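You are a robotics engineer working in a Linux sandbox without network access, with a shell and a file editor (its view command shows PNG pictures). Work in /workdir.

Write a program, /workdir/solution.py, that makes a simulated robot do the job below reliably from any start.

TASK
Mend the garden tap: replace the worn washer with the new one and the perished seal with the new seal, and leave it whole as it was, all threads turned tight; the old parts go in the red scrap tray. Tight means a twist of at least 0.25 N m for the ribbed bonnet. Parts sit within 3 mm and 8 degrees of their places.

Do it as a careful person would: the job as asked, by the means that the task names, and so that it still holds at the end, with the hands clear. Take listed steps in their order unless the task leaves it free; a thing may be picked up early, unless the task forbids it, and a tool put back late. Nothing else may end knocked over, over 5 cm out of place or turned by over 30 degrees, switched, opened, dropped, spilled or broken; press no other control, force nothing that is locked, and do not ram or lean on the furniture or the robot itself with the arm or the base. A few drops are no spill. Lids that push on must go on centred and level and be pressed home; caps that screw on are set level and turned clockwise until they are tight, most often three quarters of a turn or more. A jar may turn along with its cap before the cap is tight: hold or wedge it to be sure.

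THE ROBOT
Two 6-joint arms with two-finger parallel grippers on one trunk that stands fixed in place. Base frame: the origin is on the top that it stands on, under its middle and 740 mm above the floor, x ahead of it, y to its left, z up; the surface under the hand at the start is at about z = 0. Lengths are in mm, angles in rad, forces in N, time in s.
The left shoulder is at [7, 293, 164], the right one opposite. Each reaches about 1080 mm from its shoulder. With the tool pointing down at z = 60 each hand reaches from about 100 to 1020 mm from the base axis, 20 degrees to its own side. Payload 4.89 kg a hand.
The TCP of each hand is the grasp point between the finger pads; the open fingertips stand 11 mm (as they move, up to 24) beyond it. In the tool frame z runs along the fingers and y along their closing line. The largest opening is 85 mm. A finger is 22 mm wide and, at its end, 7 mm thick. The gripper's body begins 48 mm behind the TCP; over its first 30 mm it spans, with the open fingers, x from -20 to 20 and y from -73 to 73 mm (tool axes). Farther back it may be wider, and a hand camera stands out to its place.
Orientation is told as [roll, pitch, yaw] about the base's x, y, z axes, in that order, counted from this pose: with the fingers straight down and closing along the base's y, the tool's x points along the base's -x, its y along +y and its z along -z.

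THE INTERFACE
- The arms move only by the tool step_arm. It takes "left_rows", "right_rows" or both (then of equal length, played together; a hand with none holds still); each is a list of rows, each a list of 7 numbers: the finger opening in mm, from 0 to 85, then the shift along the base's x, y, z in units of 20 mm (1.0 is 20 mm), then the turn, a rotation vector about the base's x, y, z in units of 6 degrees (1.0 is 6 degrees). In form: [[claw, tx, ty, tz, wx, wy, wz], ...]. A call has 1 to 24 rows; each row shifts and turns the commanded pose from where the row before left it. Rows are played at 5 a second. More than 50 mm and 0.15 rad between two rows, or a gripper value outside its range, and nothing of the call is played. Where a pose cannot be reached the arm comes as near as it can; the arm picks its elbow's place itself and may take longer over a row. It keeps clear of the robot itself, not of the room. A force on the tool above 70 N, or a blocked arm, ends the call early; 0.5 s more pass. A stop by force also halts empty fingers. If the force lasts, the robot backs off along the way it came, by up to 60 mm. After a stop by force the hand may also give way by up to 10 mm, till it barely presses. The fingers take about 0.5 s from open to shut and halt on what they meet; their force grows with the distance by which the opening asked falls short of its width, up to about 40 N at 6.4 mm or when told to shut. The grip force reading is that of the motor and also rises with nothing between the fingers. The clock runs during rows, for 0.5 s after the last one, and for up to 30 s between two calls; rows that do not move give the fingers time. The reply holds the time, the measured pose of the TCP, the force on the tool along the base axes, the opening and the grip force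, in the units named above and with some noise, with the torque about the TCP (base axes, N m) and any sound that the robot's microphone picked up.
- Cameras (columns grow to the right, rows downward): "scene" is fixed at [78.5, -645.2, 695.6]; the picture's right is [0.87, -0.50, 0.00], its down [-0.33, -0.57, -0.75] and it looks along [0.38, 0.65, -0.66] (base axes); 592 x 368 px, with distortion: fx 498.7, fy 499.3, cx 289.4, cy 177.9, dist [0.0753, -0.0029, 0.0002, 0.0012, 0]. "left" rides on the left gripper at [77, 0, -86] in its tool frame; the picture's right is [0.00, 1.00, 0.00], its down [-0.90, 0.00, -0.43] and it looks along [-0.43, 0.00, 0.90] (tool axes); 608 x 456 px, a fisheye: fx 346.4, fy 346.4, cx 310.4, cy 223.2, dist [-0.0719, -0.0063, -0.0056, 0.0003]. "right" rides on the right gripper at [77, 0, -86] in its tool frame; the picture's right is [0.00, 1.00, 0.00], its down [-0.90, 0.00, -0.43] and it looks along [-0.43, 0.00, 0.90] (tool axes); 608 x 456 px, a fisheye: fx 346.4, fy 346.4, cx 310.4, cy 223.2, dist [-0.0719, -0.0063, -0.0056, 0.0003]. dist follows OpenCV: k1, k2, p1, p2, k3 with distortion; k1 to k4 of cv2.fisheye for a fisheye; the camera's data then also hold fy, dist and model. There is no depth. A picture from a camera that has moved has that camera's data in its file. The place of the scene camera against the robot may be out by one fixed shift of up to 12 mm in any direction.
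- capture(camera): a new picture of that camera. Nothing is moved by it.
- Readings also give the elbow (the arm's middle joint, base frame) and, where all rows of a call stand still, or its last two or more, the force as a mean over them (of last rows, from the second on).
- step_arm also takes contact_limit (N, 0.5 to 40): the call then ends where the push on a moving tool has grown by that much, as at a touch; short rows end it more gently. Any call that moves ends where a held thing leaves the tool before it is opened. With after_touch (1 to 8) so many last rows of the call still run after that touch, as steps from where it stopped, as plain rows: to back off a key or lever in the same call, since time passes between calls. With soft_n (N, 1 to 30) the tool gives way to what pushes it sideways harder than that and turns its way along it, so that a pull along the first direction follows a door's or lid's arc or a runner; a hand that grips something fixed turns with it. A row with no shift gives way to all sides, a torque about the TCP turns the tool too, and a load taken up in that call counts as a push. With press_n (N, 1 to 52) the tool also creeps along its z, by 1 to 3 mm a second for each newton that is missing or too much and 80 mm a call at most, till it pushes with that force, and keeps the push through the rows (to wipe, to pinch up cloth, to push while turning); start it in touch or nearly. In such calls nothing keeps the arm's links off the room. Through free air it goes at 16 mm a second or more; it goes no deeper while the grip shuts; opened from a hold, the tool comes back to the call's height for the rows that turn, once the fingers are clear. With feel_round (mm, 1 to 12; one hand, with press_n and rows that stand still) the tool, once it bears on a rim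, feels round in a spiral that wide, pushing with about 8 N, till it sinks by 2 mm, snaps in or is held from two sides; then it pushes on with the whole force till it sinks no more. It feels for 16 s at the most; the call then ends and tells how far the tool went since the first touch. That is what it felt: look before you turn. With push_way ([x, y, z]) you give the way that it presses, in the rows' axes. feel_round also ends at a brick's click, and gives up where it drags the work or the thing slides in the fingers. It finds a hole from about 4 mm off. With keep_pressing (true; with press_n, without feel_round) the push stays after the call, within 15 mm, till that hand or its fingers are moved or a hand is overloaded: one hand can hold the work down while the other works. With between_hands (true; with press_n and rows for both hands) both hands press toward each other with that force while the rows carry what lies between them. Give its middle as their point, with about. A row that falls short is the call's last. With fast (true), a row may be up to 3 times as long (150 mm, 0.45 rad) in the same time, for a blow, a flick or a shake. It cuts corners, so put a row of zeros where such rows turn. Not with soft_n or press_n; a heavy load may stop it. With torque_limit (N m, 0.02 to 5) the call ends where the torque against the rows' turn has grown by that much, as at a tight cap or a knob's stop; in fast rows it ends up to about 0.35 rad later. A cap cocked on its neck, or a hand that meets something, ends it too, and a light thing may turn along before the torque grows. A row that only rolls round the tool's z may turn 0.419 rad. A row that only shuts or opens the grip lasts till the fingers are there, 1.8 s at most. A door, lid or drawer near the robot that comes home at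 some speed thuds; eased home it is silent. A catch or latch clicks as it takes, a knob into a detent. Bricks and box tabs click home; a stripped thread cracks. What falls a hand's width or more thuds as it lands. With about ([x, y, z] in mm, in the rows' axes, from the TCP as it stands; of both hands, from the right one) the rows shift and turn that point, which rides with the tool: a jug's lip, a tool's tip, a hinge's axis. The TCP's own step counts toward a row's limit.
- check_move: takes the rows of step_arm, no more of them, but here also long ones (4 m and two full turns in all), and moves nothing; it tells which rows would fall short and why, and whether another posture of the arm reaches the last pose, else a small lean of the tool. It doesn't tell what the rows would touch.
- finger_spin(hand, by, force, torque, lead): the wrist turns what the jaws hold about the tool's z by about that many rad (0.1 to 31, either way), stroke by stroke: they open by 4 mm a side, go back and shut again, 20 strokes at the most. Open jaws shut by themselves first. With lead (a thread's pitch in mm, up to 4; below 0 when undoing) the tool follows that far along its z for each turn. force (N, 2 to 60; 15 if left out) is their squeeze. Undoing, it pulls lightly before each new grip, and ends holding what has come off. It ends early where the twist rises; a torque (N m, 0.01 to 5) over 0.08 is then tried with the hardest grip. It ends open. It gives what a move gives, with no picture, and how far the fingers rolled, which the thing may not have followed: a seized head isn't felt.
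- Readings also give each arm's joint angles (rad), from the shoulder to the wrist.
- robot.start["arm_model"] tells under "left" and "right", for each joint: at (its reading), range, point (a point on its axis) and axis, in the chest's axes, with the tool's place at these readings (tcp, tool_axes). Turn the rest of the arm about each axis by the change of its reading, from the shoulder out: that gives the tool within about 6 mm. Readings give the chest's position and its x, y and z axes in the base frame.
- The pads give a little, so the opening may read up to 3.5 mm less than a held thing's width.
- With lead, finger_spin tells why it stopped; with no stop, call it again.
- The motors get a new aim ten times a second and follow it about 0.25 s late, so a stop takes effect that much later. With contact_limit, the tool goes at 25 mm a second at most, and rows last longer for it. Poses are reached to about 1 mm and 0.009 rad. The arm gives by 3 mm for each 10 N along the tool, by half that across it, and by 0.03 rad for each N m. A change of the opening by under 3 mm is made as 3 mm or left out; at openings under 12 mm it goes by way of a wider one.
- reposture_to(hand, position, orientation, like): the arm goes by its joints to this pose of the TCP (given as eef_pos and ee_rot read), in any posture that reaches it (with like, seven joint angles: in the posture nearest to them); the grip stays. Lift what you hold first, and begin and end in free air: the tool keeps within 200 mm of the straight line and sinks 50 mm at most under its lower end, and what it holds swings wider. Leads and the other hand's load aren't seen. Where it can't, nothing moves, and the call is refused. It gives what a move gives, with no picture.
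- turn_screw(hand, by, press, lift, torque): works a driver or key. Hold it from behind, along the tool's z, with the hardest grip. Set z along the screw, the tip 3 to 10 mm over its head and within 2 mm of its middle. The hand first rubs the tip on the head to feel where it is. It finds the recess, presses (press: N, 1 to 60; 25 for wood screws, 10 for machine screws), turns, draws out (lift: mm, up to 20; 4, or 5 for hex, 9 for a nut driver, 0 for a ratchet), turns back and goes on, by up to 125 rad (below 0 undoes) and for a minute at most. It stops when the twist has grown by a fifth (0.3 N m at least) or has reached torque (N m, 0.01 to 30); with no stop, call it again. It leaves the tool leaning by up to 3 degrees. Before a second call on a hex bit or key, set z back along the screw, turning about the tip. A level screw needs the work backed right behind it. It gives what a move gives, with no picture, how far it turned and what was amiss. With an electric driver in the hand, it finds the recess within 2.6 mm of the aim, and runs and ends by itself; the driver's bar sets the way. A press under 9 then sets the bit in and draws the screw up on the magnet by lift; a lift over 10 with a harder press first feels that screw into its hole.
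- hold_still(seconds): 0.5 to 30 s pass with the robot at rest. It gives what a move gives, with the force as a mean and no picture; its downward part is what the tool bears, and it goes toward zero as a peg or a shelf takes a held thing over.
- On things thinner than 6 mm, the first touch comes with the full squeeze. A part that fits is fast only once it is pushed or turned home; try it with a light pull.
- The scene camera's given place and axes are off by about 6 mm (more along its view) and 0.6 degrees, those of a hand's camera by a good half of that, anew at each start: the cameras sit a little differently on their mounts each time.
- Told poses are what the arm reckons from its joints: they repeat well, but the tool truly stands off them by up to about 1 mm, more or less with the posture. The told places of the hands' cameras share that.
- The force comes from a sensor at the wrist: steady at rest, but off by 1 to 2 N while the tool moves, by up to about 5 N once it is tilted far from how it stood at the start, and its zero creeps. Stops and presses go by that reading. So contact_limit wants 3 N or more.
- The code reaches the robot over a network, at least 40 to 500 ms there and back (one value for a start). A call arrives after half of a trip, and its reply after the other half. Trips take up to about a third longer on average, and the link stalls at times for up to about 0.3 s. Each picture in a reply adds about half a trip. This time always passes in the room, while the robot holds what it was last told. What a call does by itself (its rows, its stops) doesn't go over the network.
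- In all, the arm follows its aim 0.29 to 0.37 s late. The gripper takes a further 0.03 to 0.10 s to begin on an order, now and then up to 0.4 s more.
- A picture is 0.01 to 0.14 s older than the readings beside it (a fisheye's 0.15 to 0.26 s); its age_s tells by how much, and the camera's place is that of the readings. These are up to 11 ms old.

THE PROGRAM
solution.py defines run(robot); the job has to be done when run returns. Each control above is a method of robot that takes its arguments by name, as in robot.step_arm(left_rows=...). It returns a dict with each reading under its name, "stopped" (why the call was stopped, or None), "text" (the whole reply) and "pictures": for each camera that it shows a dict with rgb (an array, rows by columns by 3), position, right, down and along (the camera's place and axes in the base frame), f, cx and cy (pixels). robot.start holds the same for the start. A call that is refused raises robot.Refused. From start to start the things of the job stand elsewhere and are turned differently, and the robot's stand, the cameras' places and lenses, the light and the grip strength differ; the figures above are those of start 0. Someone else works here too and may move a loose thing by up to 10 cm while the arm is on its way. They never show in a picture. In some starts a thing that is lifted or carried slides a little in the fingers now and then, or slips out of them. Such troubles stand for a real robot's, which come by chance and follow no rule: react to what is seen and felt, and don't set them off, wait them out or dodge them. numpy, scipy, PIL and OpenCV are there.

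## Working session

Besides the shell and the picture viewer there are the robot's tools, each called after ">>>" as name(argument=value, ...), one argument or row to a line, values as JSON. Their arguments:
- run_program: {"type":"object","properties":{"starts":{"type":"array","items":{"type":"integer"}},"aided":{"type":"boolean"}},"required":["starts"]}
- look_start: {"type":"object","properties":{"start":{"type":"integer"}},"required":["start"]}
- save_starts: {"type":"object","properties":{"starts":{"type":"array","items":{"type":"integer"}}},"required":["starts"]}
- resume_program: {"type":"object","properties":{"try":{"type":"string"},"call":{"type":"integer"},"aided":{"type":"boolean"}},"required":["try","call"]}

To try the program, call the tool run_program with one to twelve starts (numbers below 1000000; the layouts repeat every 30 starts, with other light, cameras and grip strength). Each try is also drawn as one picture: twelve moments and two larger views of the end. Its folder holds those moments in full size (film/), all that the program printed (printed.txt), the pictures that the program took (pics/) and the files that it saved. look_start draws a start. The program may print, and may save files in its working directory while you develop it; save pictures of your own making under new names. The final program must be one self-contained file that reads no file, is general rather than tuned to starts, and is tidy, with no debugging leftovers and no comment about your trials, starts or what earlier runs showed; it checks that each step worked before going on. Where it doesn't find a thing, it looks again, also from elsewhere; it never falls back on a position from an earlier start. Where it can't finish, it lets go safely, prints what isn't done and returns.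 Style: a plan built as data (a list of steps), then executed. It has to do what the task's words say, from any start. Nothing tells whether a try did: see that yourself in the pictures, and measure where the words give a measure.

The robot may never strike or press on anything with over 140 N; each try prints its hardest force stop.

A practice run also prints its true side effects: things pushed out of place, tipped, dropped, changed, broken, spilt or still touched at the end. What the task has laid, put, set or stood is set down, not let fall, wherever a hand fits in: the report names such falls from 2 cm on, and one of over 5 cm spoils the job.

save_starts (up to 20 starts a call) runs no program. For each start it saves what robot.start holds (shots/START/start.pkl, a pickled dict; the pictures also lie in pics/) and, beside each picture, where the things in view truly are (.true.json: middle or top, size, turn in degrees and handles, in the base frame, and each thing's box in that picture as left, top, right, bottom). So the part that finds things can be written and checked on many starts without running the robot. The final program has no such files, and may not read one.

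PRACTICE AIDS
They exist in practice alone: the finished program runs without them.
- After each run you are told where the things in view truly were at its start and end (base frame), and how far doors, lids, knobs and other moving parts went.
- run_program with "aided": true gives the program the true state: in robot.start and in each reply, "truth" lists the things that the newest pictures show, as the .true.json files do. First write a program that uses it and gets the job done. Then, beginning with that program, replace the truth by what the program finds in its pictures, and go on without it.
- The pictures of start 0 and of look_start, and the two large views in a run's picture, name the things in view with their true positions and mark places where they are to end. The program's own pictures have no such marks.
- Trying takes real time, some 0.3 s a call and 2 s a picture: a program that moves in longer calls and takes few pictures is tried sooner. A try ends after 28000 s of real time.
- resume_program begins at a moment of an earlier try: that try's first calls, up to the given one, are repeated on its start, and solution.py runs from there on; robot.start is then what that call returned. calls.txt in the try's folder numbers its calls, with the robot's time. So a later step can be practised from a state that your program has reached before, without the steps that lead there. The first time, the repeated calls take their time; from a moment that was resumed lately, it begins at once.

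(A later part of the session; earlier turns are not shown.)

```bash
cd /workdir && cat src/e_repair.py
```

```text
# ------------------------------------------------------------------------------------- repair

class Repair(Handling):
    """The steps of the job. Each looks at how things stand first, so it can be run again."""

    def stow_left_arm(self):
        left = Hand(self.robot, "left")
        left.move(at_height(left.aim, max(left.aim[2], 480.0)))
        left.move(pose((500, 300, 600), 0.0))
        left.move(pose((530, 290, 780), 0.0, tipped(-AHEAD, 1.4)))
        if left.point[2] < 600:
            raise Trouble("the left arm is still in the way")

    def survey(self):
        """Finds the tap, learns how the camera sits by looking at it from all sides, and finds the rest."""
        wheel, washer, seal = (self.parts[name] for name in ("handwheel", "new washer", "new seal"))
        views, foot = [], None
        for view in self.views_from(VANTAGES + MORE_VANTAGES):
            views.append(view)
            if len(views) >= len(VANTAGES):
                foot = agreed([fit for seen in views for fit in candidates(seen, WHEEL, wheel.seat)], 16)
                if foot is not None:
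                    break
        if foot is None:
            raise Trouble("the tap is not to be seen")
        for height, yaw in [(300, 0.0), (205, 0.0), (205, -1.57), (205, 1.57), (205, 3.14), (300, 3.14)]:
            self.go(pose(at(foot, height), yaw))
            views.append(self.look())
        for blurs in [(7.0, 3.0, 1.2), (1.2,)]:
            fits = [Fit([view], WHEEL, foot, blurs=blurs) for view in views]
            fits = [fit for fit in fits if fit.merit > 0.85 and fit.seen > 0.85]
            if len(fits) < 5:
                raise Trouble("the handwheel does not show clearly")
            self.mount, self.tap = calibrate(fits, self.mount)
            foot = at(self.tap, wheel.seat)
            for view in views:
                view.remount(self.mount)
        for part in filter(self.on_tap, self.parts.values()):
            part.foot = at(self.tap, part.seat)
        self.heading = board_heading(views, at(self.tap, BOARD_TOP), BOARD_ENDS, BOARD_HALF_WIDTH)
        self.home = wrap(self.heading - np.pi / 2, np.pi)
        self.across = self.home - np.pi / 2
        self.chart(views)
        more = self.views_from(MORE_VANTAGES)
        while views[-1] is not None:
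            trays = list(filter(None, map(tray_in, views)))
            feet = [agreed([fit for view in views for fit in candidates(view, shape, z) if sample(self.room, fit.foot)[0] > 0], 6)
                    for shape, z in [(washer.shape, 0.0), (seal.shape, BOBBIN_SEAT)]]
            if trays and all(foot is not None for foot in feet):
                (self.tray, self.tray_way), (washer.foot, seal.foot), self.bobbin = trays[-1], feet, feet[1]
                return
            views.append(next(more, None))
        raise Trouble("the tray, the new washer or the new seal is not to be seen")

    # -- stripping the tap

    def take_off(self, name):
        """Pulls a part straight up off the tap and stands it on the bench."""
        part = self.parts[name]
        if self.on_tap(part):
            self.fetch(part)
            self.put_aside()
        elif part.place == "lost":
            self.search(part)

    def stroke(self):
        """The two ends of the longest turn that the wrist can make on the bonnet."""
        bonnet = self.parts["bonnet"]
        middle, point = self.mid_yaw(self.tap), at(self.tap, bonnet.seat + bonnet.grip)
        for low, high in [(-2.65, 2.55), (0.0, 2.55), (-2.65, -1.3), (1.0, 2.55)]:
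            ends = [pose(point, middle + angle) for angle in np.linspace(low, high, 12)]
            if self.hand.reaches(*self.route(ends[0]), *ends[1:]):
                return middle + low, middle + high
        raise Trouble("the wrist has no room to turn the bonnet")

    def unscrew_bonnet(self):
        """Turns the bonnet stroke by stroke, with a light pull, until it comes up freely."""
        bonnet, hand = self.parts["bonnet"], self.hand
        if bonnet.place != "tap":
            return self.take_off("bonnet")
        low, high = self.stroke()
        if not self.grasp_in_tap(bonnet, low):
            raise Trouble("the bonnet could not be gripped")
        start = hand.aim[2]
        for turned in np.arange(high - low, 50.0, high - low):
            idle = hand.force[2]
            hand.lift(1.5)
            hand.roll(high - low, LEAD * (high - low), rest=2)
            if turned > 15 and hand.force[2] > idle - 3.5:
                hand.lift(4.0, rest=2)
                if hand.force[2] > idle - 6.0:
                    break
            hand.grip(bonnet.opening - 6, rows=1)
            hand.move(pose(at(self.tap, start + LEAD * min(turned, 30.0)), hand.aim[3]))
            hand.roll(low - hand.aim[3])
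            hand.grip(0.0, rows=1)
        self.draw_out()
        return self.put_aside()

    def scrap_worn_washer(self):
        washer = self.parts["worn washer"]
        if washer.place == "lost" and not self.on_tap(washer):
            self.search(washer)
        if washer.place != "tray":
            self.fetch(washer)
            self.put_in_tray(30.0)
        if washer.place != "tray":
            raise Trouble("the worn washer is not in the tray")

    # -- seals: they can only be held by their wall, so one side must first stand proud of the post they are on

    def on_neck(self, seal):
        """Looks at the tap from two sides; tells whether the seal is round the neck, and notes how."""
        views = []
        self.rise()
        self.hand.opening = 46.0
        for yaw in sorted([self.home, self.across], key=lambda yaw: abs(yaw - self.hand.aim[3])):
            self.go(pose(at(self.tap, 165.0), yaw))
            views.append(self.look())
        guesses = [(seal.foot, seal.axis), (at(self.tap, SEAL_SEAT), UP), (at(self.tap, NECK_RIM + 2), UP)]
        guesses += [(at(self.tap, 97.0), tipped(unit(angle), 0.4)) for angle in np.arange(4) * np.pi / 2]
        fits = []
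        for foot, axis in guesses:
            fits.append(Fit(views, seal.shape, foot, axis, (*LEVEL, UP), LEVEL, NECK.pieces(self.tap, UP, None), (5.0, 2.5, 1.5)))
            if fits[-1].merit > 0.95:
                break
        fit = max(fits, key=lambda fit: fit.merit)
        if fit.merit > 0.7 and apart(fit.foot, self.tap) < 9:
            seal.foot, seal.axis, seal.place = fit.foot, fit.axis, "tap"
        else:
            seal.foot, seal.axis, seal.place = at(self.tap, seal.loose), UP, "lost"
        return seal.place == "tap"

    def yaw_along(self, axis):
        """The yaw nearest to `across` whose fingers close at right angles to the way an axis leans."""
        yaw = self.across + wrap(bearing(axis) - self.across, np.pi) * (tilt_of(axis) > 0.1)
        return yaw + np.pi * (yaw < self.mid_yaw(self.tap) - 2.7)

    def level_seal(self, seal):
        """Takes a slanting seal from outside, levels it round the neck and lets it down on its seat."""
        hand, yaw = self.hand, self.yaw_along(seal.axis)
        self.go(pose(seal.foot + 55 * seal.axis, yaw, seal.axis))
        self.align(pose(seal.foot + 16 * seal.axis, yaw, seal.axis))
        hand.grip(33.0, rows=3)
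        poses = []
        for share in np.linspace(0, 1, 7):
            axis = leaning(lean_of(seal.axis) * (1 - share)).apply(UP)
            centre = at(self.tap + (seal.foot - self.tap) * (1 - share) ** 2, seal.foot[2] + 1 + 2 * share)
            poses.append(pose(centre + 16 * axis, yaw, axis))
        hand.play(poses + poses[-1:])
        hand.touches(at_height(hand.aim, 109.5), limit=5.0)
        hand.grip(44.0)
        hand.lift(40.0, step=15.0)

    def press_seal(self, yaw):
        """Presses a seal on to its seat with the fingertips; gives the TCP's height there."""
        self.hand.opening = 31.0
        self.align(pose(at(self.tap, 130.0), yaw))
        self.descend(at_height(self.hand.aim, 110.0), limit=8.0, slow=20.0)
        return self.hand.point[2]

    def raise_old_seal(self):
        """Lifts the seal from outside with the fingertips and leaves it aslant on the neck's rim."""
        seal, hand, over = self.parts["old seal"], self.hand, pose(at(self.tap, 0.0), self.across)
        level = np.clip(self.press_seal(self.across) - 114.9, -1.0, 1.0)
        hand.opening = 46.0
        hand.move(at_height(over, 120.0), rest=1)
        self.align(at_height(over, 109.8 + level))
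        hand.grip(33.0, rows=3)
        centre, low, hang = at(self.tap, 100.5 + level), unit(self.heading), 19.8
        hand.move(at_height(hand.aim, centre[2] + hang), step=3.0)
        drift = at(hand.aim[:3] - self.tap, 0.0)
        slants = [(share, tipped(low, 0.44 * share)) for share in np.linspace(0, 1, 7)[1:]]
        hand.play([pose(centre + drift + OFF_NECK * share ** 2 * low + hang * axis, self.across, axis) for share, axis in slants])
        hand.lift(-1.5, rest=1)
        hand.grip(44.0)
        hand.lift(30.0)
        seal.foot, seal.axis, seal.place = at(self.tap + 2.5 * low, seal.loose), tipped(low, 0.5), "lost"

    def pinch_old_seal(self):
        """Leans the hand, feels for the rim with a corner of a fingertip and nips the seal's raised side over it."""
        seal, hand, low, side = self.parts["old seal"], self.hand, unit(self.heading), unit(self.home)
        axis, edge = tipped(side, 0.44), tipped(side, 0.44 + np.pi / 2)
        goal = pose(at(self.tap - NIP * low + 2.2 * side, NECK_RIM) - 11 * edge + fingertip(44.0) * axis, self.home, axis)
        self.align(shifted(goal, 14 * UP))
        if not self.descend(shifted(goal, -5 * UP), slow=10.0):
            return
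        hand.move(shifted(hand.aim, (fingertip(5.0) - fingertip(44.0)) * axis + 0.4 * UP), rest=1)
        if self.grasp(seal):
            self.held_foot, self.held_axis = hand.turn.inv().apply([at(self.tap + 3 * low, NECK_RIM) - hand.point, UP])
            hand.move(shifted(hand.aim, 6 * UP + low), step=3.0)
            hand.move(shifted(hand.aim, 20 * UP + low), step=7.0)
            self.check_hold()

    def scrap_old_seal(self):
        seal = self.parts["old seal"]
        for _ in range(8):
            if seal.place == "lost" and not (self.on_tap(seal) and self.on_neck(seal)):
                self.search(seal)
            if seal.place == "tray":
                return
            if seal.place == "bench":
                self.take_by_wall(seal)
            else:
                if seal.foot[2] > SEAL_SEAT + 4.5:
                    self.level_seal(seal)
                self.raise_old_seal()
                self.pinch_old_seal()
            if self.held:
                self.put_in_tray(-24.0)
        raise Trouble("the old seal is not in the tray")

    def find_new_seal(self):
        """Notes how the new seal lies; gives the direction of the bobbin's plate if it is still on that, or None."""
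        seal = self.parts["new seal"]
        views = self.search(seal)
        if seal.foot[2] < BOBBIN_SEAT - 4:
            return None
        self.bobbin = at(seal.foot, BOBBIN_SEAT)
        return board_heading(views, at(seal.foot, BOBBIN_PLATE), (-30, 30), 30)

    def raise_new_seal(self):
        """Leaves the new seal aslant on its bobbin; the worn washer stands in it meanwhile, so it cannot fly off."""
        seal, washer, hand = self.parts["new seal"], self.parts["worn washer"], self.hand
        if washer.place != "bench" or apart(washer.foot, self.bobbin) > 6:
            self.fetch(washer)
        flats = self.find_new_seal()
        if flats is None:
            return self.recover()
        if self.held:
            self.set_down(self.over(at(self.bobbin, BOBBIN_TOP)), "bench")
        lean, hand.opening = self.lean_at(self.bobbin), 46.0
        goal = self.choose([(5 * abs(yaw) + 4000 * (lean @ unit(yaw + np.pi / 2)) ** 2, pose(self.bobbin + 17 * lean, yaw, lean))
                            for yaw in self.yaws(self.bobbin, flats, FLAT)], seal)
        highs = [unit(goal[3] + turn + skew) for turn in (0, np.pi) for skew in (-FLAT / 2, FLAT / 2)]
        wall = self.choose([(3 * abs(yaw) - 100 * lean @ high, pose(self.bobbin + 11 * high + 25 * lean, yaw, lean))
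                            for high in highs for yaw in self.yaws(self.bobbin, bearing(high) + np.pi / 2, np.pi)], seal)
        high = unit(bearing(wall[:3] - 25 * lean - self.bobbin))
        self.align(shifted(goal, 45 * UP))
        if self.descend(goal, limit=4.0, slow=2.0):
            raise Trouble("the fingers do not get down beside the new seal")
        hand.grip(33.0, rows=3)
        hand.lift(4.5, step=2.0)
        hand.move(shifted(hand.aim, -4 * high), step=2.0, rest=1)
        hand.grip(44.0)
        return hand.lift(45.0, step=15.0)

    def take_new_seal(self):
        seal = self.parts["new seal"]
        for _ in range(6):
            flats = self.find_new_seal()
            if flats is not None and tilt_of(seal.axis) < 0.07:
                self.raise_new_seal()
                self.scrap_worn_washer()
            elif self.take_by_wall(seal, flats or 0.0):
                return
        raise Trouble("the new seal could not be picked up")

    def hang_new_seal(self):
        """Hooks the seal's far side over the neck and lets go of it."""
        seal, hand = self.parts["new seal"], self.hand
        if self.on_tap(seal) and self.on_neck(seal):
            return
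        self.take_new_seal()
        far = unit(self.home + np.pi / 2) * np.sign(self.held_foot[1])
        slant = tipped(far, 0.35)
        self.go(self.carrying(at(self.tap + 2.5 * far, 130.0), self.home, slant))
        fit = Fit([self.look()], seal.shape, *self.in_hand(), hand.turn.as_matrix().T[:2], LEVEL, blurs=(6.0, 3.0, 1.5))
        if fit.merit < 0.75:
            raise Trouble("the new seal does not show in the fingers")
        self.held_foot, self.held_axis = hand.turn.inv().apply([fit.foot - hand.point, fit.axis])
        goal = self.carrying(at(self.tap + 2.5 * far, 112.0), self.home, slant)
        self.align(goal)
        self.descend(shifted(goal, -16 * UP), slow=16.0)
        hand.move(shifted(hand.aim, -far), rest=1)
        self.release("tap", opening=13.0)
        seal.foot, seal.axis = at(self.tap + far, seal.loose), tipped(far, 0.45)
        if not self.on_neck(seal):
            raise Trouble("the new seal is not on the neck")

    def seat_new_seal(self):
        """Lays the seal flat; the new washer's stem keeps it from flying off meanwhile."""
        seal = self.parts["new seal"]
        for _ in range(8):
            if not self.on_neck(seal):
                self.take_off("new washer")
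                self.hang_new_seal()
                self.drop_in("new washer")
            elif seal.foot[2] > SEAL_SEAT + 4.5:
                self.level_seal(seal)
            elif seal.foot[2] > SEAL_SEAT + 1.6 or tilt_of(seal.axis) > 0.08:
                self.press_seal(self.home + wrap(bearing(seal.axis) + np.pi / 2 - self.home, np.pi))
            else:
                return self.drop_in("new washer")
        raise Trouble("the new seal does not lie flat on its seat")

    # -- closing the tap

    def offer(self, yaw, rest, slack):
        """Lowers the held part into the tap until it rests with its foot at about this height."""
        entry = max(self.tap_top() + 6, rest + 20)
        for shift in [np.zeros(3)] + [1.3 * unit(angle) for angle in yaw + np.array([0, 2, 1, 3]) * np.pi / 2]:
            self.align(self.carrying(at(self.tap + shift, entry), yaw))
            met = self.descend(self.carrying(at(self.tap + shift, rest - 7), yaw), limit=4.0)
            height = self.in_hand()[0][2]
            if met and height < rest + slack:
                return
            entry = height + 5
        raise Trouble(f"the {self.held.name} does not go into its place")

    def as_it_was(self):
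        """The yaw that turns the held part as it sat in the tap."""
        middle = self.mid_yaw(self.tap)
        return np.clip(middle + wrap(-self.held.twist - middle), middle - 2.9, middle + 2.9)

    def drop_in(self, name):
        part = self.parts[name]
        if part.place != "tap":
            self.fetch(part)
            self.offer(self.home if name == "new washer" else self.as_it_was(), part.seat, 2.5)
            self.release("tap")

    def screw_on_bonnet(self):
        """Runs the bonnet down its thread stroke by stroke, then tightens it in small steps."""
        bonnet, hand = self.parts["bonnet"], self.hand
        low, high = self.stroke()
        seated = bonnet.seat + bonnet.grip
        if bonnet.place != "tap":
            self.fetch(bonnet)
            self.offer(high, bonnet.loose, 3.0)
            hand.lift(-1.0)
        elif not self.grasp_in_tap(bonnet, high):
            raise Trouble("the bonnet could not be gripped")
        for _ in range(int(45 / (high - low)) + 1):
            swing = 0.39 if hand.aim[2] > seated + 1.8 else 0.22
            if not hand.roll(low - hand.aim[3], LEAD * (low - hand.aim[3]), swing, rest=1, torque_limit=0.12):
                break
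            hand.grip(bonnet.opening - 6, rows=1)
            hand.roll(high - low)
            hand.grip(0.0, rows=1)
        height = hand.point[2]
        hand.grip(bonnet.opening - 6, rows=1)
        hand.move(pose(at(self.tap, seated), hand.aim[3]))
        hand.roll(max(low + 1.5 - hand.aim[3], 0.01))
        hand.grip(0.0)
        twists = []
        while len(twists) < 25 and sum(twist > TIGHT for twist in twists) < 2:
            hand.roll(-0.05)
            twists.append(hand.torque[2])
        self.release("tap")
        if max(twists) < TIGHT or height > seated + 2.5:
            raise Trouble("the bonnet is not down and tight")

    def push_home(self, force, lowest):
        """Pushes down in small steps, up to a force or a height; tells whether something snapped in."""
        hand = self.hand
        while "snap" not in hand.text and hand.force[2] < force and hand.aim[2] > lowest:
            hand.lift(-2.5, rest=1)
        snapped = "snap" in hand.text
        hand.move(at_height(hand.aim, hand.point[2]))
        return snapped

    def press_on_handwheel(self):
        """Pushes the handwheel on as it is held, and harder with the fingertips if that is not enough."""
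        wheel = self.parts["handwheel"]
        if wheel.place != "tap":
            self.fetch(wheel)
            self.offer(self.as_it_was(), wheel.loose, 13.0)
            snapped = self.push_home(28.0, wheel.seat + wheel.grip - 14)
            self.release("tap")
            if snapped:
                return
        self.hand.opening = 10.0
        top = pose(at(self.tap, wheel.seat + WHEEL.height + fingertip(10.0)), self.across)
        self.align(shifted(top, 18 * UP))
        self.descend(shifted(top, -4 * UP), limit=5.0)
        if not self.push_home(52.0, top[2] - 24):
            raise Trouble("the handwheel did not snap on")

    def stand_clear(self):
        self.rise()
        self.hand.opening = 85.0
        self.go(pose(at(self.tap, 260.0), self.home))

    def recover(self):
        """After a step went wrong: lifts the hand clear and stands anything held on the bench."""
        self.rise()
        if self.held:
            self.put_aside()

    def let_go(self):
        """The last resort: lowers anything still held until it touches, and opens the jaws there."""
        if self.held:
            self.descend(shifted(self.hand.aim, -(self.in_hand()[0][2] + 9) * UP))
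            self.release("lost")
        self.rise()


# --------------------------------------------------------------------------------------- plan

OFF_NECK, NIP = 4.2, 11.8
TIGHT = 0.42
TRIES = 4
PLAN = [
    ("move the left arm out of the way", Repair.stow_left_arm),
    ("find the tap, the tray and the new parts", Repair.survey),
    ("pull off the handwheel", Repair.take_off, "handwheel"),
    ("unscrew the bonnet", Repair.unscrew_bonnet),
    ("lift out the spindle", Repair.take_off, "spindle"),
    ("take out the worn washer and ease the new seal up on its bobbin", Repair.raise_new_seal),
    ("put the worn washer in the scrap tray", Repair.scrap_worn_washer),
    ("put the perished seal in the scrap tray", Repair.scrap_old_seal),
    ("hang the new seal on the neck", Repair.hang_new_seal),
    ("put in the new washer", Repair.drop_in, "new washer"),
    ("lay the new seal on its seat", Repair.seat_new_seal),
    ("put the spindle back", Repair.drop_in, "spindle"),
    ("screw the bonnet on tight", Repair.screw_on_bonnet),
    ("press the handwheel on", Repair.press_on_handwheel),
    ("take the hand clear", Repair.stand_clear),
]


def attempt(robot, action, *arguments):
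    """Runs an action; gives what went wrong, or None."""
    try:
        action(*arguments)
    except (Trouble, robot.Refused) as trouble:
        return str(trouble)
    return None


def run(robot):
    repair = Repair(robot)
    for index, (title, action, *arguments) in enumerate(PLAN):
        for _ in range(TRIES):
            trouble = attempt(robot, action, repair, *arguments)
            if trouble is None:
                break
            print(f"{title}: {trouble}")
            if attempt(robot, repair.recover):
                attempt(robot, repair.let_go)
        else:
            print("Not done:", "; ".join(step[0] for step in PLAN[index:]))
            return
    print("The tap is mended.")
```

```bash
cd /workdir && cat src/wrap.py src/x0.py src/x1.py; cat dev/lg.sh dev/f.sh; cat dev/vl.py; cat dev/pm.py
```

```text
# ---------------------------------------------------------------- development wrapper
import pickle, traceback, builtins, functools
np.set_printoptions(suppress=True, precision=2, linewidth=220)
_LOG = open('log.txt', 'a', buffering=1)
def P(*a): builtins.print(*a, file=_LOG)
class Proxy:
    def __init__(s, r):
        s.r = r; s.start = r.start; s.Refused = r.Refused; s.n = 0; s.calls = 0; s.truth = None; s.last = r.start
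    def __getattr__(s, name):
        def call(**k):
            s.calls += 1
            d = getattr(s.r, name)(**k)
            if name == 'check_move':
                P(f'  #{s.calls} check', d['text'][:150].replace('\n', ' ')); return d
            if name == 'capture':
                s.n += 1; p = d['pictures'][k['camera']]; p['id'] = s.n
                rec = {'pic': p, 'mount': None, 'truth': d.get('truth'), 'pos': s.last['right_eef_pos'], 'rot': s.last['right_ee_rot'], 'width': s.last['right_width']}
                pickle.dump(rec, open(f'p{s.n:03d}.pkl', 'wb')); s.truth = d.get('truth')
                T = [(t['name'].split()[-1][:7] if 'seal' not in t['name'] and 'washer' not in t['name'] else t['name'][:3] + t['name'].split()[-1][:4], [int(v) for v in t['centre']], t['tilt']) for t in (d.get('truth') or []) if 'centre' in t and not any(w in t['name'] for w in ('leaflet', 'oil', 'dish'))]
                P(f'  #{s.calls} PIC {s.n}', ' '.join(f'{a}{b}{"/" + str(c) if c else ""}'.replace(' ', '') for a, b, c in T)); return d
            s.last = d
            side = 'left' if 'left_rows' in k else 'right'
            ex = [l[:110] for l in d['text'].split('\n') if l and not l.startswith(('left_', 'right_', 'time', 'chest', 'head')) and 'allow a turn' not in l and 'so far' not in l]
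            o = {a: b for a, b in k.items() if not a.endswith('_rows')}
            P(f'  #{s.calls} {name[:4]}{len(k.get(side + "_rows", []))} t{d["time"]:.0f}', d[side + '_eef_pos'], d[side + '_ee_rot'], 'F', d[side + '_wrist_force'], 'Tz', d[side + '_torque'][2], 'w', d[side + '_width'], o or '', ex or '')
            return d
        return call
def _short(v):
    if isinstance(v, (str, int, bool, type(None))): return v
    if isinstance(v, (float, np.floating)): return round(float(v), 2)
    if isinstance(v, np.ndarray): return np.round(v, 2).tolist() if v.size < 10 else 'arr'
    if isinstance(v, (tuple, list)): return [_short(x) for x in v[:8]]
    if hasattr(v, 'name'): return v.name
    if hasattr(v, 'score'): return ('FIT', _short(v.foot), _short(v.axis), _short(np.degrees(v.tilt)), _short(v.score), _short(v.alone), _short(v.seen))
    return type(v).__name__
_STEPS = [s[1].__name__ for s in globals().get('PLAN', [])]
def _save(job, name):
    st = {k: v for k, v in vars(job).items() if k not in ('robot', 'hand')}
    st['parts'] = {n: {k: v for k, v in vars(p).items() if k != 'shape'} for n, p in job.parts.items()}
    st['held'] = job.held.name if job.held else None
    st['aim'] = job.hand.aim; st['opening'] = job.hand.opening
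    for k in ('free', 'room'): st[k] = None if st[k] is None else np.float16(st[k])
    pickle.dump(st, open(f'state{job.robot.calls:03d}.pkl', 'wb')); P('STATE after', name, 'call', job.robot.calls)
def _restore(job, path):
    st = pickle.load(open(path, 'rb'))
    for n, d in st.pop('parts').items():
        vars(job.parts[n]).update({k: d[k] for k in ('foot', 'axis', 'twist', 'place')})
        if d['place'] == 'tap' and n != 'new seal': job.parts[n].foot = at(st['tap'], job.parts[n].seat)
    job.hand.aim = st.pop('aim'); job.hand.opening = st.pop('opening'); h = st.pop('held'); job.held = job.parts[h] if h else None
    for k in ('free', 'room'): st[k] = np.float64(st[k])
    if st['room'].min() >= 0: st['room'] = st['room'] - CELL * ndimage.distance_transform_edt(st['room'] == 0)
    vars(job).update(st)
def _trace(cls, names):
    for n in names:
        f = getattr(cls, n)
        def g(self, *a, _f=f, _n=n, **k):
            P('>', _n, _short(a) if _n != 'choose' else '', {x: _short(y) for x, y in k.items()} or '')
            try: r = _f(self, *a, **k)
            except Exception as e:
                P('<!', _n, repr(e)); raise
            if r is not None: P('<', _n, _short(r))
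            if _n == 'survey': P('SURVEY', self.mount[:3], np.degrees(self.mount[3:]), self.tap, self.heading, self.tray, self.bobbin, self.parts['new washer'].foot)
            if _n in ('sight', 'study', 'on_neck'): P('   AT', a[0].name, a[0].place, a[0].foot + a[0].axis * a[0].shape.height / 2, 'tilt', round(np.degrees(tilt_of(a[0].axis))), 'way', round(np.degrees(bearing(a[0].axis))), getattr(Fit, 'last', ''))
            if _n in _STEPS: _save(self, _n)
            return r
        setattr(cls, n, g)
if 'Bench' in globals():
    for c in (Bench, Handling, Repair):
        if c: _trace(c, [n for n, f in vars(c).items() if callable(f) and not n.startswith('_') and n not in globals().get('QUIET', ('look','rise','mid_yaw','lean_at','obstacles','yaws','tap_top','cruise','route','go','align','descend','on_bench','floor_at','in_hand','carrying','check_hold','astride','views_from','as_it_was','chart','on_tap','woods','clutter','crowding','on_bench','strays','aslant','views_round','yaw_along','free_spots','gaps','ways_down'))])
    PLAN = [(t, getattr(Repair, a.__name__), *r) for t, a, *r in PLAN]
_fi = Fit.__init__
def _fi2(self, *a, **k):
    _fi(self, *a, **k); Fit.last = f'[sc {self.score:.2f} al {self.alone:.2f} seen {self.seen:.2f} ov {self.overlap:.2f}]'
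Fit.__init__ = _fi2
_run = globals().get('dev_run') or run
def run(robot):
    try: _run(Proxy(robot))
    except Exception:
        P(traceback.format_exc()); builtins.print(traceback.format_exc()[-600:])

import os
def restored(robot, states):
    s = int(os.getcwd().split('start')[-1]); run_, call = states[s]
    job = Repair.__new__(Repair); job.robot = robot; job.hand = Hand(robot, 'right'); job.parts = tap_parts()
    _restore(job, f'/workdir/runs/{run_}_start{s}/state{call:03d}.pkl')
    return s, job
def truth(job, name):
    job.look()
    for t in job.robot.truth:
        if t['name'] == name: return t

KEY = {'old seal': 'perished seal', 'handwheel': 'blue handwheel', 'bonnet': 'ribbed bonnet', 'spindle': 'brass spindle'}
def tr(job, part):
    for t in job.robot.truth or []:
        if t['name'] == KEY.get(part.name, part.name): return t['centre'], t['tilt']
def drop(job, part, where, way, speed=30.0):
    hand = job.hand
    job.go(pose(at(where, job.cruise()), hand.aim[3]))
    start = hand.aim.copy()
    hand.play([shifted(start, speed * unit(way))])
    rows = hand.rows([shifted(hand.aim, speed * k * unit(way)) for k in (1, 2, 3)])
    for r in rows['right_rows'][1:]: r[0] = part.opening
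    hand.opening = part.opening
    hand.read(job.robot.step_arm(**rows), 1.0)
    job.held, part.place, part.axis, part.foot = None, 'lost', UP, at(hand.point, 0.0)
    job.robot.hold_still(seconds=2.0)
def trial(job, name, where, way):
    part = job.parts[name]
    try:
        job.fetch(part); drop(job, part, job.tap + at(where, 0), way)
        job.search(part)
        P('RESULT', name, 'found', part.foot + part.axis * part.shape.height / 2, round(np.degrees(tilt_of(part.axis))), 'true', tr(job, part), Fit.last)
        job.fetch(part); job.rise(); job.look()
        P('RESULT   in hand', job.in_hand()[0] + UP * part.shape.height / 2, tr(job, part), 't', job.robot.last['time'])
        job.put_aside()
    except (Trouble, job.robot.Refused) as x:
        P('RESULT', name, 'FAILED', x, tr(job, part)); attempt(job.robot, job.recover) and attempt(job.robot, job.let_go)
def dev_run(robot):
    s, job = restored(robot, {103: ('046', 129), 109: ('046', 129), 126: ('046', 133), 128: ('046', 134)})
    for a in [('bonnet', (60, -100), 1.0), ('spindle', (-30, 200), 4.0), ('spindle', (-20, -20), 1.0), ('new washer', (-60, -30), 0.5), ('bonnet', (-20, -20), 0.3), ('handwheel', (-20, 0), 0.2), ('handwheel', (70, 0), 1.4)]:
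        trial(job, *a)
#!/bin/bash
# lg.sh run from-pattern lines : compact log
awk -v p="$2" -v n="$3" 'f==0 && $0~p {f=1} f==1 && n-->0' /workdir/runs/$1/log.txt | grep -v -e "check every row is in reach" -e "^> choose" -e "^> inspect" -e "^> free_spot" -e "^< over " | sed -e "s/stopped in row \([0-9]*\) (right hand): the force on the tool changed by as much as was asked; the commanded pose now /TOUCH \1/" -e "s/'contact_limit'/cl/" -e 's/, /,/g' -e 's/\[0\.0[0-9]*,-\?0\.0[0-9]*,/[~,/; s/\[-0\.0[0-9]*,-\?0\.0[0-9]*,/[~,/' | cut -c1-${4:-200}
#!/bin/bash
# keep only the named things of the PIC lines
python3 -c "
import sys,re
keep=sys.argv[1:]
for l in sys.stdin:
    if ' PIC ' in l:
        w=l.split(); l='  '+' '.join(w[:3]+[x for x in w[3:] if any(x.startswith(k) for k in keep)])+'\n'
    sys.stdout.write(l)" "$@"
import sys,glob,pickle,os
for _f in sorted(glob.glob('/workdir/src/[a-c]_*.py')): exec(compile(open(_f).read(),_f,'exec'))
np.set_printoptions(suppress=True,precision=2,linewidth=200)
def load(d,k):
    f=f'/workdir/runs/{d}/p{k:03d}.pkl' if isinstance(k,int) else f'/workdir/runs/{d}/{k}.pkl'
    r=pickle.load(open(f,'rb')); r['T']={t['name']:t for t in (r['truth'] or [])}; return r
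def paint(v,cols=('brass','red','blue','green','dark')):
    C={'brass':(0,200,255),'red':(0,0,255),'blue':(255,0,0),'green':(0,200,0),'dark':(0,0,0)}
    im=np.full(v.rgb.shape,170,np.uint8)
    for c in cols[::-1]: im[v.mask(c)]=C[c]
    return im
def bgr(v): return np.clip(v.rgb[...,::-1]*160,0,255).astype(np.uint8)
def sheet(ims,cols,out='/workdir/v/a.png'):
    H=max(i.shape[0] for i in ims);W=max(i.shape[1] for i in ims)
    ims=[cv2.copyMakeBorder(i,0,H-i.shape[0],0,W-i.shape[1],0) for i in ims]
    while len(ims)%cols: ims.append(np.zeros_like(ims[0]))
    cv2.imwrite(out,np.vstack([np.hstack(ims[i:i+cols]) for i in range(0,len(ims),cols)]))
def around(v,im,p,half=30,sc=3):
    u=v.project(p).round().astype(int); im=cv2.copyMakeBorder(im,half,half,half,half,0)
    u=np.clip(u,0,[607,455]); return cv2.resize(im[u[1]:u[1]+2*half,u[0]:u[0]+2*half][::-1,::-1].copy(),None,fx=sc,fy=sc,interpolation=cv2.INTER_NEAREST)
DS=[os.path.basename(d) for d in sorted(glob.glob('/workdir/runs/04[23]_*'))]
import sys,cv2,pickle,numpy as np
# pm.py out cols scale [x0 y0 x1 y1] dir:ids ...   (pictures turned by 180 degrees)
a=sys.argv[1:]; out,cols,sc=a[0],int(a[1]),float(a[2]); a=a[3:]; box=None
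if ':' not in a[0]: box=list(map(int,a[:4])); a=a[4:]
ims=[]
for spec in a:
    d,ids=spec.split(':')
    for i in ids.split(','):
        for k in (range(int(i.split('-')[0]),int(i.split('-')[1])+1) if '-' in i else [int(i)]):
            try: im=pickle.load(open(f'/workdir/runs/{d}/p{k:03d}.pkl','rb'))['pic']['rgb'][::-1,::-1,::-1]
            except FileNotFoundError: continue
            if box: im=im[box[1]:box[3],box[0]:box[2]]
            im=cv2.resize(np.ascontiguousarray(im),None,fx=sc,fy=sc,interpolation=cv2.INTER_CUBIC if sc>1 else cv2.INTER_AREA)
            cv2.putText(im,f'{d.split("start")[-1]}:{k}',(3,14),0,0.5,(0,255,255),1); ims.append(im)
while len(ims)%cols: ims.append(np.zeros_like(ims[0]))
cv2.imwrite(out,np.vstack([np.hstack(ims[i:i+cols]) for i in range(0,len(ims),cols)]))
```

>>> resume_program(
  try="046_start103",
  call=129,
  aided=true,
)

```text
start 103: the program ran to its end; ended at 1382 s after 888 calls; force stops 0; side effects: tap spindle was dropped, not set down; tap bonnet was dropped, not set down; picture: runs/055_start103/film.png
truly, at the start (base frame, mm): new washer middle [353.0, -29.0, 16.0], turned 37.0 degrees; new seal middle [248.0, -195.0, 21.0], turned -92.0 degrees; ribbed bonnet middle [268.0, -50.0, 110.0], turned -90.0 degrees; blue handwheel middle [268.0, -50.0, 152.0], turned -90.0 degrees; perished seal middle [268.0, -50.0, 90.0], turned -90.0 degrees; tap scrap top [288.0, 200.0, 4.0], turned -90.0 degrees; steel parts dish middle [648.0, -570.0, 21.0], turned -90.0 degrees; lid middle [678.0, 430.0, 153.0], turned -90.0 degrees; garden tap leaflet middle [504.0, -183.0, 133.0], turned -93.0 degrees; penetrating oil can middle [678.0, 430.0, 81.0], turned -90.0 degrees; red scrap tray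 middle [288.0, 200.0, 11.0], turned -90.0 degrees
truly, at the end (base frame, mm): new washer middle [202.0, -42.0, 7.0], turned 4.0 degrees; new seal middle [252.0, -195.0, 22.0], turned -92.0 degrees; brass spindle middle [176.0, 72.0, 30.0], turned -15.0 degrees; ribbed bonnet middle [176.0, -104.0, 19.0], turned 106.0 degrees; blue handwheel middle [168.0, -16.0, 11.0], turned 120.0 degrees; worn washer middle [287.0, 230.0, 20.0], turned -60.0 degrees; perished seal middle [268.0, -50.0, 90.0], turned -89.0 degrees; tap scrap top [288.0, 200.0, 4.0], turned -90.0 degrees; single bobbin block middle [248.0, -195.0, 11.0], turned -92.0 degrees; red scrap tray middle [288.0, 200.0, 11.0], turned -90.0 degrees; garden tap leaflet middle [515.0, -184.0, 133.0], turned -96.0 degrees
```

```bash
cd /workdir && grep -e RESULT -e Trace -e '<!' -e leant runs/055_*/log.txt | cut -c1-260; cat runs/055_*/printed.txt | tail
```

```text
RESULT bonnet found [ 380.63 -211.7    18.3 ] 90 true ([379.0, -212.0, 20.0], 90) [sc 1.00 al 0.99 seen 1.00 ov 0.92]
RESULT   in hand [359.85  87.93 152.7 ] ([360.0, 89.0, 153.0], 0) t 332.7
RESULT spindle found [178.22 148.06   8.67] 95 true ([179.0, 148.0, 8.0], 97) [sc 0.98 al 0.97 seen 1.00 ov 0.87]
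RESULT   in hand [176.12  71.11 164.25] ([177.0, 71.0, 164.0], 0) t 483.7
RESULT spindle found [423.68  59.96   8.67] 95 true ([425.0, 61.0, 8.0], 97) [sc 0.97 al 0.98 seen 1.00 ov 0.86]
RESULT   in hand [176.04  71.23 164.65] ([176.0, 71.0, 164.0], 0) t 712.8
RESULT new washer found [202.08 -42.69   7.34] 102 true ([202.0, -42.0, 8.0], 103) [sc 0.99 al 1.00 seen 0.76 ov 0.87]
<! fetch Trouble('the new washer could not be picked up')
RESULT new washer FAILED the new washer could not be picked up ([202.0, -42.0, 8.0], 103)
RESULT bonnet found [393.31 -90.59  18.5 ] 0 true ([394.0, -90.0, 19.0], 0) [sc 1.00 al 1.00 seen 0.96 ov 0.94]
RESULT   in hand [393.5  -91.25 152.4 ] ([394.0, -91.0, 153.0], 0) t 1018.7
RESULT handwheel found [343.91  59.92  11.25] 180 true ([344.0, 60.0, 11.0], 180) [sc 1.00 al 1.00 seen 1.00 ov 0.93]
<! fetch Trouble('the handwheel could not be picked up')
RESULT handwheel FAILED the handwheel could not be picked up ([168.0, -16.0, 11.0], 0)
<! fetch Trouble('the handwheel could not be picked up')
RESULT handwheel FAILED the handwheel could not be picked up ([168.0, -16.0, 11.0], 0)
```

```bash
cd /workdir && dev/lg.sh 055_start103 'RESULT bonnet found' 60 230 | dev/f.sh bonnet
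```

```text
RESULT bonnet found [ 380.63 -211.7    18.3 ] 90 true ([379.0,-212.0,20.0],90) [sc 1.00 al 0.99 seen 1.00 ov 0.92]
> fetch ['bonnet'] 
> search ['bonnet'] 
> study ['bonnet',[398.64,-207.51,18.3]] 
  #21 step1 t243 [383.3,-216.3,155.9] [~,0.002] F [-0.2,-0.1,-0.8] Tz 0.01 w 70.5  
  #23 step3 t244 [398.7,-207.6,135.1] [~,0.002] F [0.3,-0.7,-0.6] Tz 0.01 w 70.5  
  #24 PIC 5 bonnet[379,-212,20]/90
< study ['View']
   AT bonnet bench [ 380.58 -212.13   18.3 ] tilt 90 way -167 [sc 1.00 al 0.99 seen 1.00 ov 0.92]
< search ['View']
> turn_up ['bonnet'] 
  #25 step1 t247 [398.5,-207.7,155.8] [~,0.002] F [0.4,0.1,-0.6] Tz 0.0 w 70.5  
  #26 check right hand would fall short: row 2,3 (row 2: the arm would meet the robot's body; short by 106.0 mm and 0.0 rad; no clear posture reaches the last po
< choose [383.02,-211.56,36.1,0.23,0.0,0.0]
  #28 step5 t249 [383.0,-211.8,85.8] [~,0.223] F [0.7,0.0,0.1] Tz 0.03 w 56.4  
  #29 step17 t253 [383.5,-211.6,36.7] [~,0.232] F [0.7,0.3,-0.1] Tz 0.03 w 56.4 {cl: 3.0} 
> grasp ['bonnet'] 
  #30 step2 t255 [383.5,-211.6,36.7] [~,0.232] F [0.8,0.0,-0.3] Tz 0.02 w 37.6  
< grasp True
  #31 step4 t256 [383.5,-211.6,56.5] [~,0.232] F [0.3,-0.1,-1.9] Tz 0.0 w 37.6  
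> put_aside [] 
< choose [168.23,-90.54,36.7,-1.05,0.0,0.0]
  #34 step14 t260 [168.3,-90.2,159.1] [~,-1.049] F [0.6,-0.3,-1.1] Tz 0.03 w 37.6  
  #35 PIC 6 bonnet[166,-86,141]/90
> set_down [[168.23,-90.54,36.7,-1.05,0.0,0.0],'bench'] 
  #36 step3 t262 [168.4,-91.5,58.8] [~,-1.049] F [0.5,0.0,-1.0] Tz 0.02 w 37.6  
  #37 step13 t264 [168.5,-91.2,36.7] [~,-1.049] F [1.1,0.3,0.0] Tz 0.03 w 37.6 {cl: 3.0} ['TOUCH 9l']
> release ['bench'] 
  #38 step2 t265 [168.5,-91.2,36.7] [~,-1.049] F [0.7,0.2,-0.3] Tz 0.03 w 56.0  
  #39 step6 t267 [168.5,-91.1,86.5] [~,-1.042] F [0.4,0.2,-0.4] Tz 0.01 w 56.0  
> search ['bonnet'] 
> study ['bonnet',[176.25,-104.6,18.3]] 
  #40 step2 t268 [168.5,-90.6,155.9] [~,-1.042] F [0.5,-0.3,-0.7] Tz 0.02 w 56.0  
  #42 step2 t270 [176.2,-104.6,156.3] [~,-1.042] F [0.3,0.4,-0.3] Tz 0.02 w 69.9  
  #43 PIC 7 bonnet[165,-87,20]/90
  #45 step7 t272 [176.0,-104.6,156.2] [~,1.05] F [0.6,0.1,0.0] Tz 0.02 w 69.9  
  #46 PIC 8 bonnet[165,-87,20]/90
  #48 step7 t274 [176.2,-104.4,156.0] [~,3.142] F [0.5,0.5,-0.1] Tz 0.0 w 69.9  
  #49 PIC 9 bonnet[165,-87,20]/90
< study ['View','View','View']
   AT bonnet bench [164.78 -88.39  18.3 ] tilt 90 way 119 [sc 0.98 al 0.98 seen 1.00 ov 0.89]
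< search ['View','View','View']
> turn_up ['bonnet'] 
< choose [161.98,-83.37,30.74,-1.06,-0.61,-0.34]
  #51 step24 t284 [164.7,-86.9,155.6] [-0.453,-0.302,-0.042] F [-0.2,1.6,-1.5] Tz -0.04 w 56.0  
  #52 step10 t287 [161.0,-83.8,81.0] [0.002,-0.701,-1.065] F [-1.0,2.2,-1.7] Tz 0.01 w 56.0  
  #53 step2 t288 [162.1,-83.0,81.0] [0.002,-0.701,-1.065] F [0.1,2.3,-1.7] Tz -0.1 w 56.0  
  #54 step16 t292 [162.4,-82.4,30.6] [0.002,-0.7,-1.065] F [-0.2,2.0,-1.6] Tz -0.06 w 56.0 {cl: 3.0} 
> grasp ['bonnet'] 
```

```bash
cd /workdir && dev/lg.sh 055_start103 'RESULT new washer found' 70 230 | dev/f.sh newwash
```

```text
RESULT new washer found [202.08 -42.69   7.34] 102 true ([202.0,-42.0,8.0],103) [sc 0.99 al 1.00 seen 0.76 ov 0.87]
> fetch ['new washer'] 
> search ['new washer'] 
> study ['new washer',[202.05,-58.83,10.77]] 
  #397 step1 t761 [201.5,-40.4,155.4] [~,3.14] F [0.6,-0.1,-0.4] Tz 0.03 w 70.5  
  #399 step2 t762 [202.0,-58.9,156.4] [~,3.14] F [0.1,0.5,-0.2] Tz 0.04 w 70.5  
  #400 PIC 77 newwash[202,-42,8]/103
  #402 step7 t764 [202.0,-58.9,156.2] [~,1.051] F [0.3,0.6,-0.4] Tz 0.02 w 70.5  
  #403 PIC 78 newwash[202,-42,8]/103
  #405 step7 t767 [202.1,-58.9,156.0] [~,-1.045] F [0.2,0.2,-0.2] Tz 0.01 w 70.5  
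  #406 PIC 79 newwash[202,-42,8]/103
< study ['View','View','View']
   AT new washer bench [201.94 -42.69   7.34] tilt 102 way 89 [sc 1.00 al 1.00 seen 0.73 ov 0.90]
< search ['View','View','View']
> turn_up ['new washer'] 
< choose [202.09,-25.95,26.9,-1.58,-0.7,0.01]
  #408 step10 t771 [202.4,-26.3,77.6] [-0.002,-0.701,-1.576] F [-0.1,1.6,-2.0] Tz 0.06 w 23.7  
  #409 step2 t772 [202.4,-26.3,77.8] [-0.002,-0.7,-1.576] F [-0.1,2.0,-1.9] Tz 0.04 w 23.7  
  #410 step2 t774 [201.4,-25.0,76.6] [-0.002,-0.7,-1.576] F [0.2,1.2,-1.6] Tz 0.01 w 23.7  
  #411 step17 t776 [202.0,-24.9,50.9] [0.01,-0.695,-1.582] F [-1.0,1.8,-1.7] Tz 0.12 w 23.7 {cl: 3.0} ['TOUCH 8l']
  #412 step1 t777 [201.7,-26.0,51.9] [0.007,-0.696,-1.581] F [-0.3,1.6,-1.3] Tz 0.06 w 23.7  
> grasp ['new washer'] 
  #413 step2 t778 [201.8,-26.0,51.9] [0.007,-0.696,-1.59] F [-0.6,1.6,-1.9] Tz 0.09 w 0.0  
  #414 step2 t779 [201.8,-26.0,51.9] [0.007,-0.696,-1.59] F [-0.7,1.9,-2.1] Tz 0.1 w 24.1  
< grasp False
> search ['new washer'] 
> study ['new washer',[201.79,-58.83,10.77]] 
  #415 step3 t781 [201.8,-25.3,155.7] [0.007,-0.694,-1.59] F [-0.8,1.6,-1.8] Tz 0.09 w 24.1  
  #417 step8 t783 [201.6,-58.6,155.6] [~,-1.045] F [0.3,0.5,-0.5] Tz 0.02 w 70.5  
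  #418 PIC 80 newwash[202,-42,8]/103
  #420 step7 t785 [201.4,-58.6,155.5] [~,1.051] F [0.4,0.4,-0.7] Tz 0.0 w 70.5  
  #421 PIC 81 newwash[202,-42,8]/103
  #423 step7 t788 [201.5,-58.5,155.3] [~,3.14] F [0.2,0.3,0.1] Tz 0.03 w 70.5  
  #424 PIC 82 newwash[202,-42,8]/103
< study ['View','View','View']
   AT new washer bench [202.18 -42.69   7.34] tilt 102 way 90 [sc 0.99 al 1.00 seen 0.73 ov 0.90]
< search ['View','View','View']
> turn_up ['new washer'] 
  #425 step1 t790 [201.5,-58.5,155.3] [~,3.138] F [0.3,0.2,-0.1] Tz 0.03 w 70.5  
< choose [202.14,-25.95,26.9,-1.57,-0.7,-0.0]
  #427 step24 t796 [202.2,-34.9,156.0] [-0.485,-0.085,-0.157] F [-0.2,0.6,-1.7] Tz 0.04 w 23.7  
  #428 step13 t800 [201.0,-25.6,76.5] [0.002,-0.698,-1.571] F [-0.3,1.8,-1.6] Tz 0.07 w 23.7  
  #429 step2 t801 [202.8,-25.6,77.3] [0.002,-0.698,-1.569] F [-0.5,2.1,-1.8] Tz 0.08 w 23.7  
  #430 step2 t802 [201.8,-25.7,77.1] [0.002,-0.698,-1.569] F [-0.6,2.1,-1.7] Tz 0.08 w 23.7  
  #431 step16 t804 [201.5,-25.9,50.2] [0.007,-0.697,-1.571] F [-2.1,2.1,-1.7] Tz 0.13 w 23.7 {cl: 3.0} ['TOUCH 8l']
  #432 step1 t805 [201.9,-25.6,52.6] [0.002,-0.698,-1.569] F [-0.5,2.0,-1.7] Tz 0.07 w 23.7  
> grasp ['new washer'] 
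  #433 step2 t806 [201.9,-25.6,52.6] [0.002,-0.698,-1.569] F [-0.5,1.6,-2.2] Tz 0.07 w 0.0  
  #434 step2 t808 [201.9,-25.6,52.6] [0.002,-0.698,-1.569] F [-0.7,1.9,-2.1] Tz 0.09 w 24.1  
< grasp False
> search ['new washer'] 
> study ['new washer',[202.22,-58.83,10.77]] 
  #435 step3 t809 [201.6,-26.1,156.7] [0.002,-0.697,-1.569] F [-0.2,2.4,-2.6] Tz 0.03 w 24.1  
  #437 step8 t811 [203.1,-58.4,156.1] [~,-1.042] F [0.0,1.0,0.2] Tz 0.01 w 70.9  
  #438 PIC 83 newwash[202,-42,8]/103
  #440 step7 t814 [202.4,-59.3,155.8] [~,1.047] F [-0.1,0.5,-0.2] Tz 0.02 w 70.9  
  #441 PIC 84 newwash[202,-42,8]/103
```

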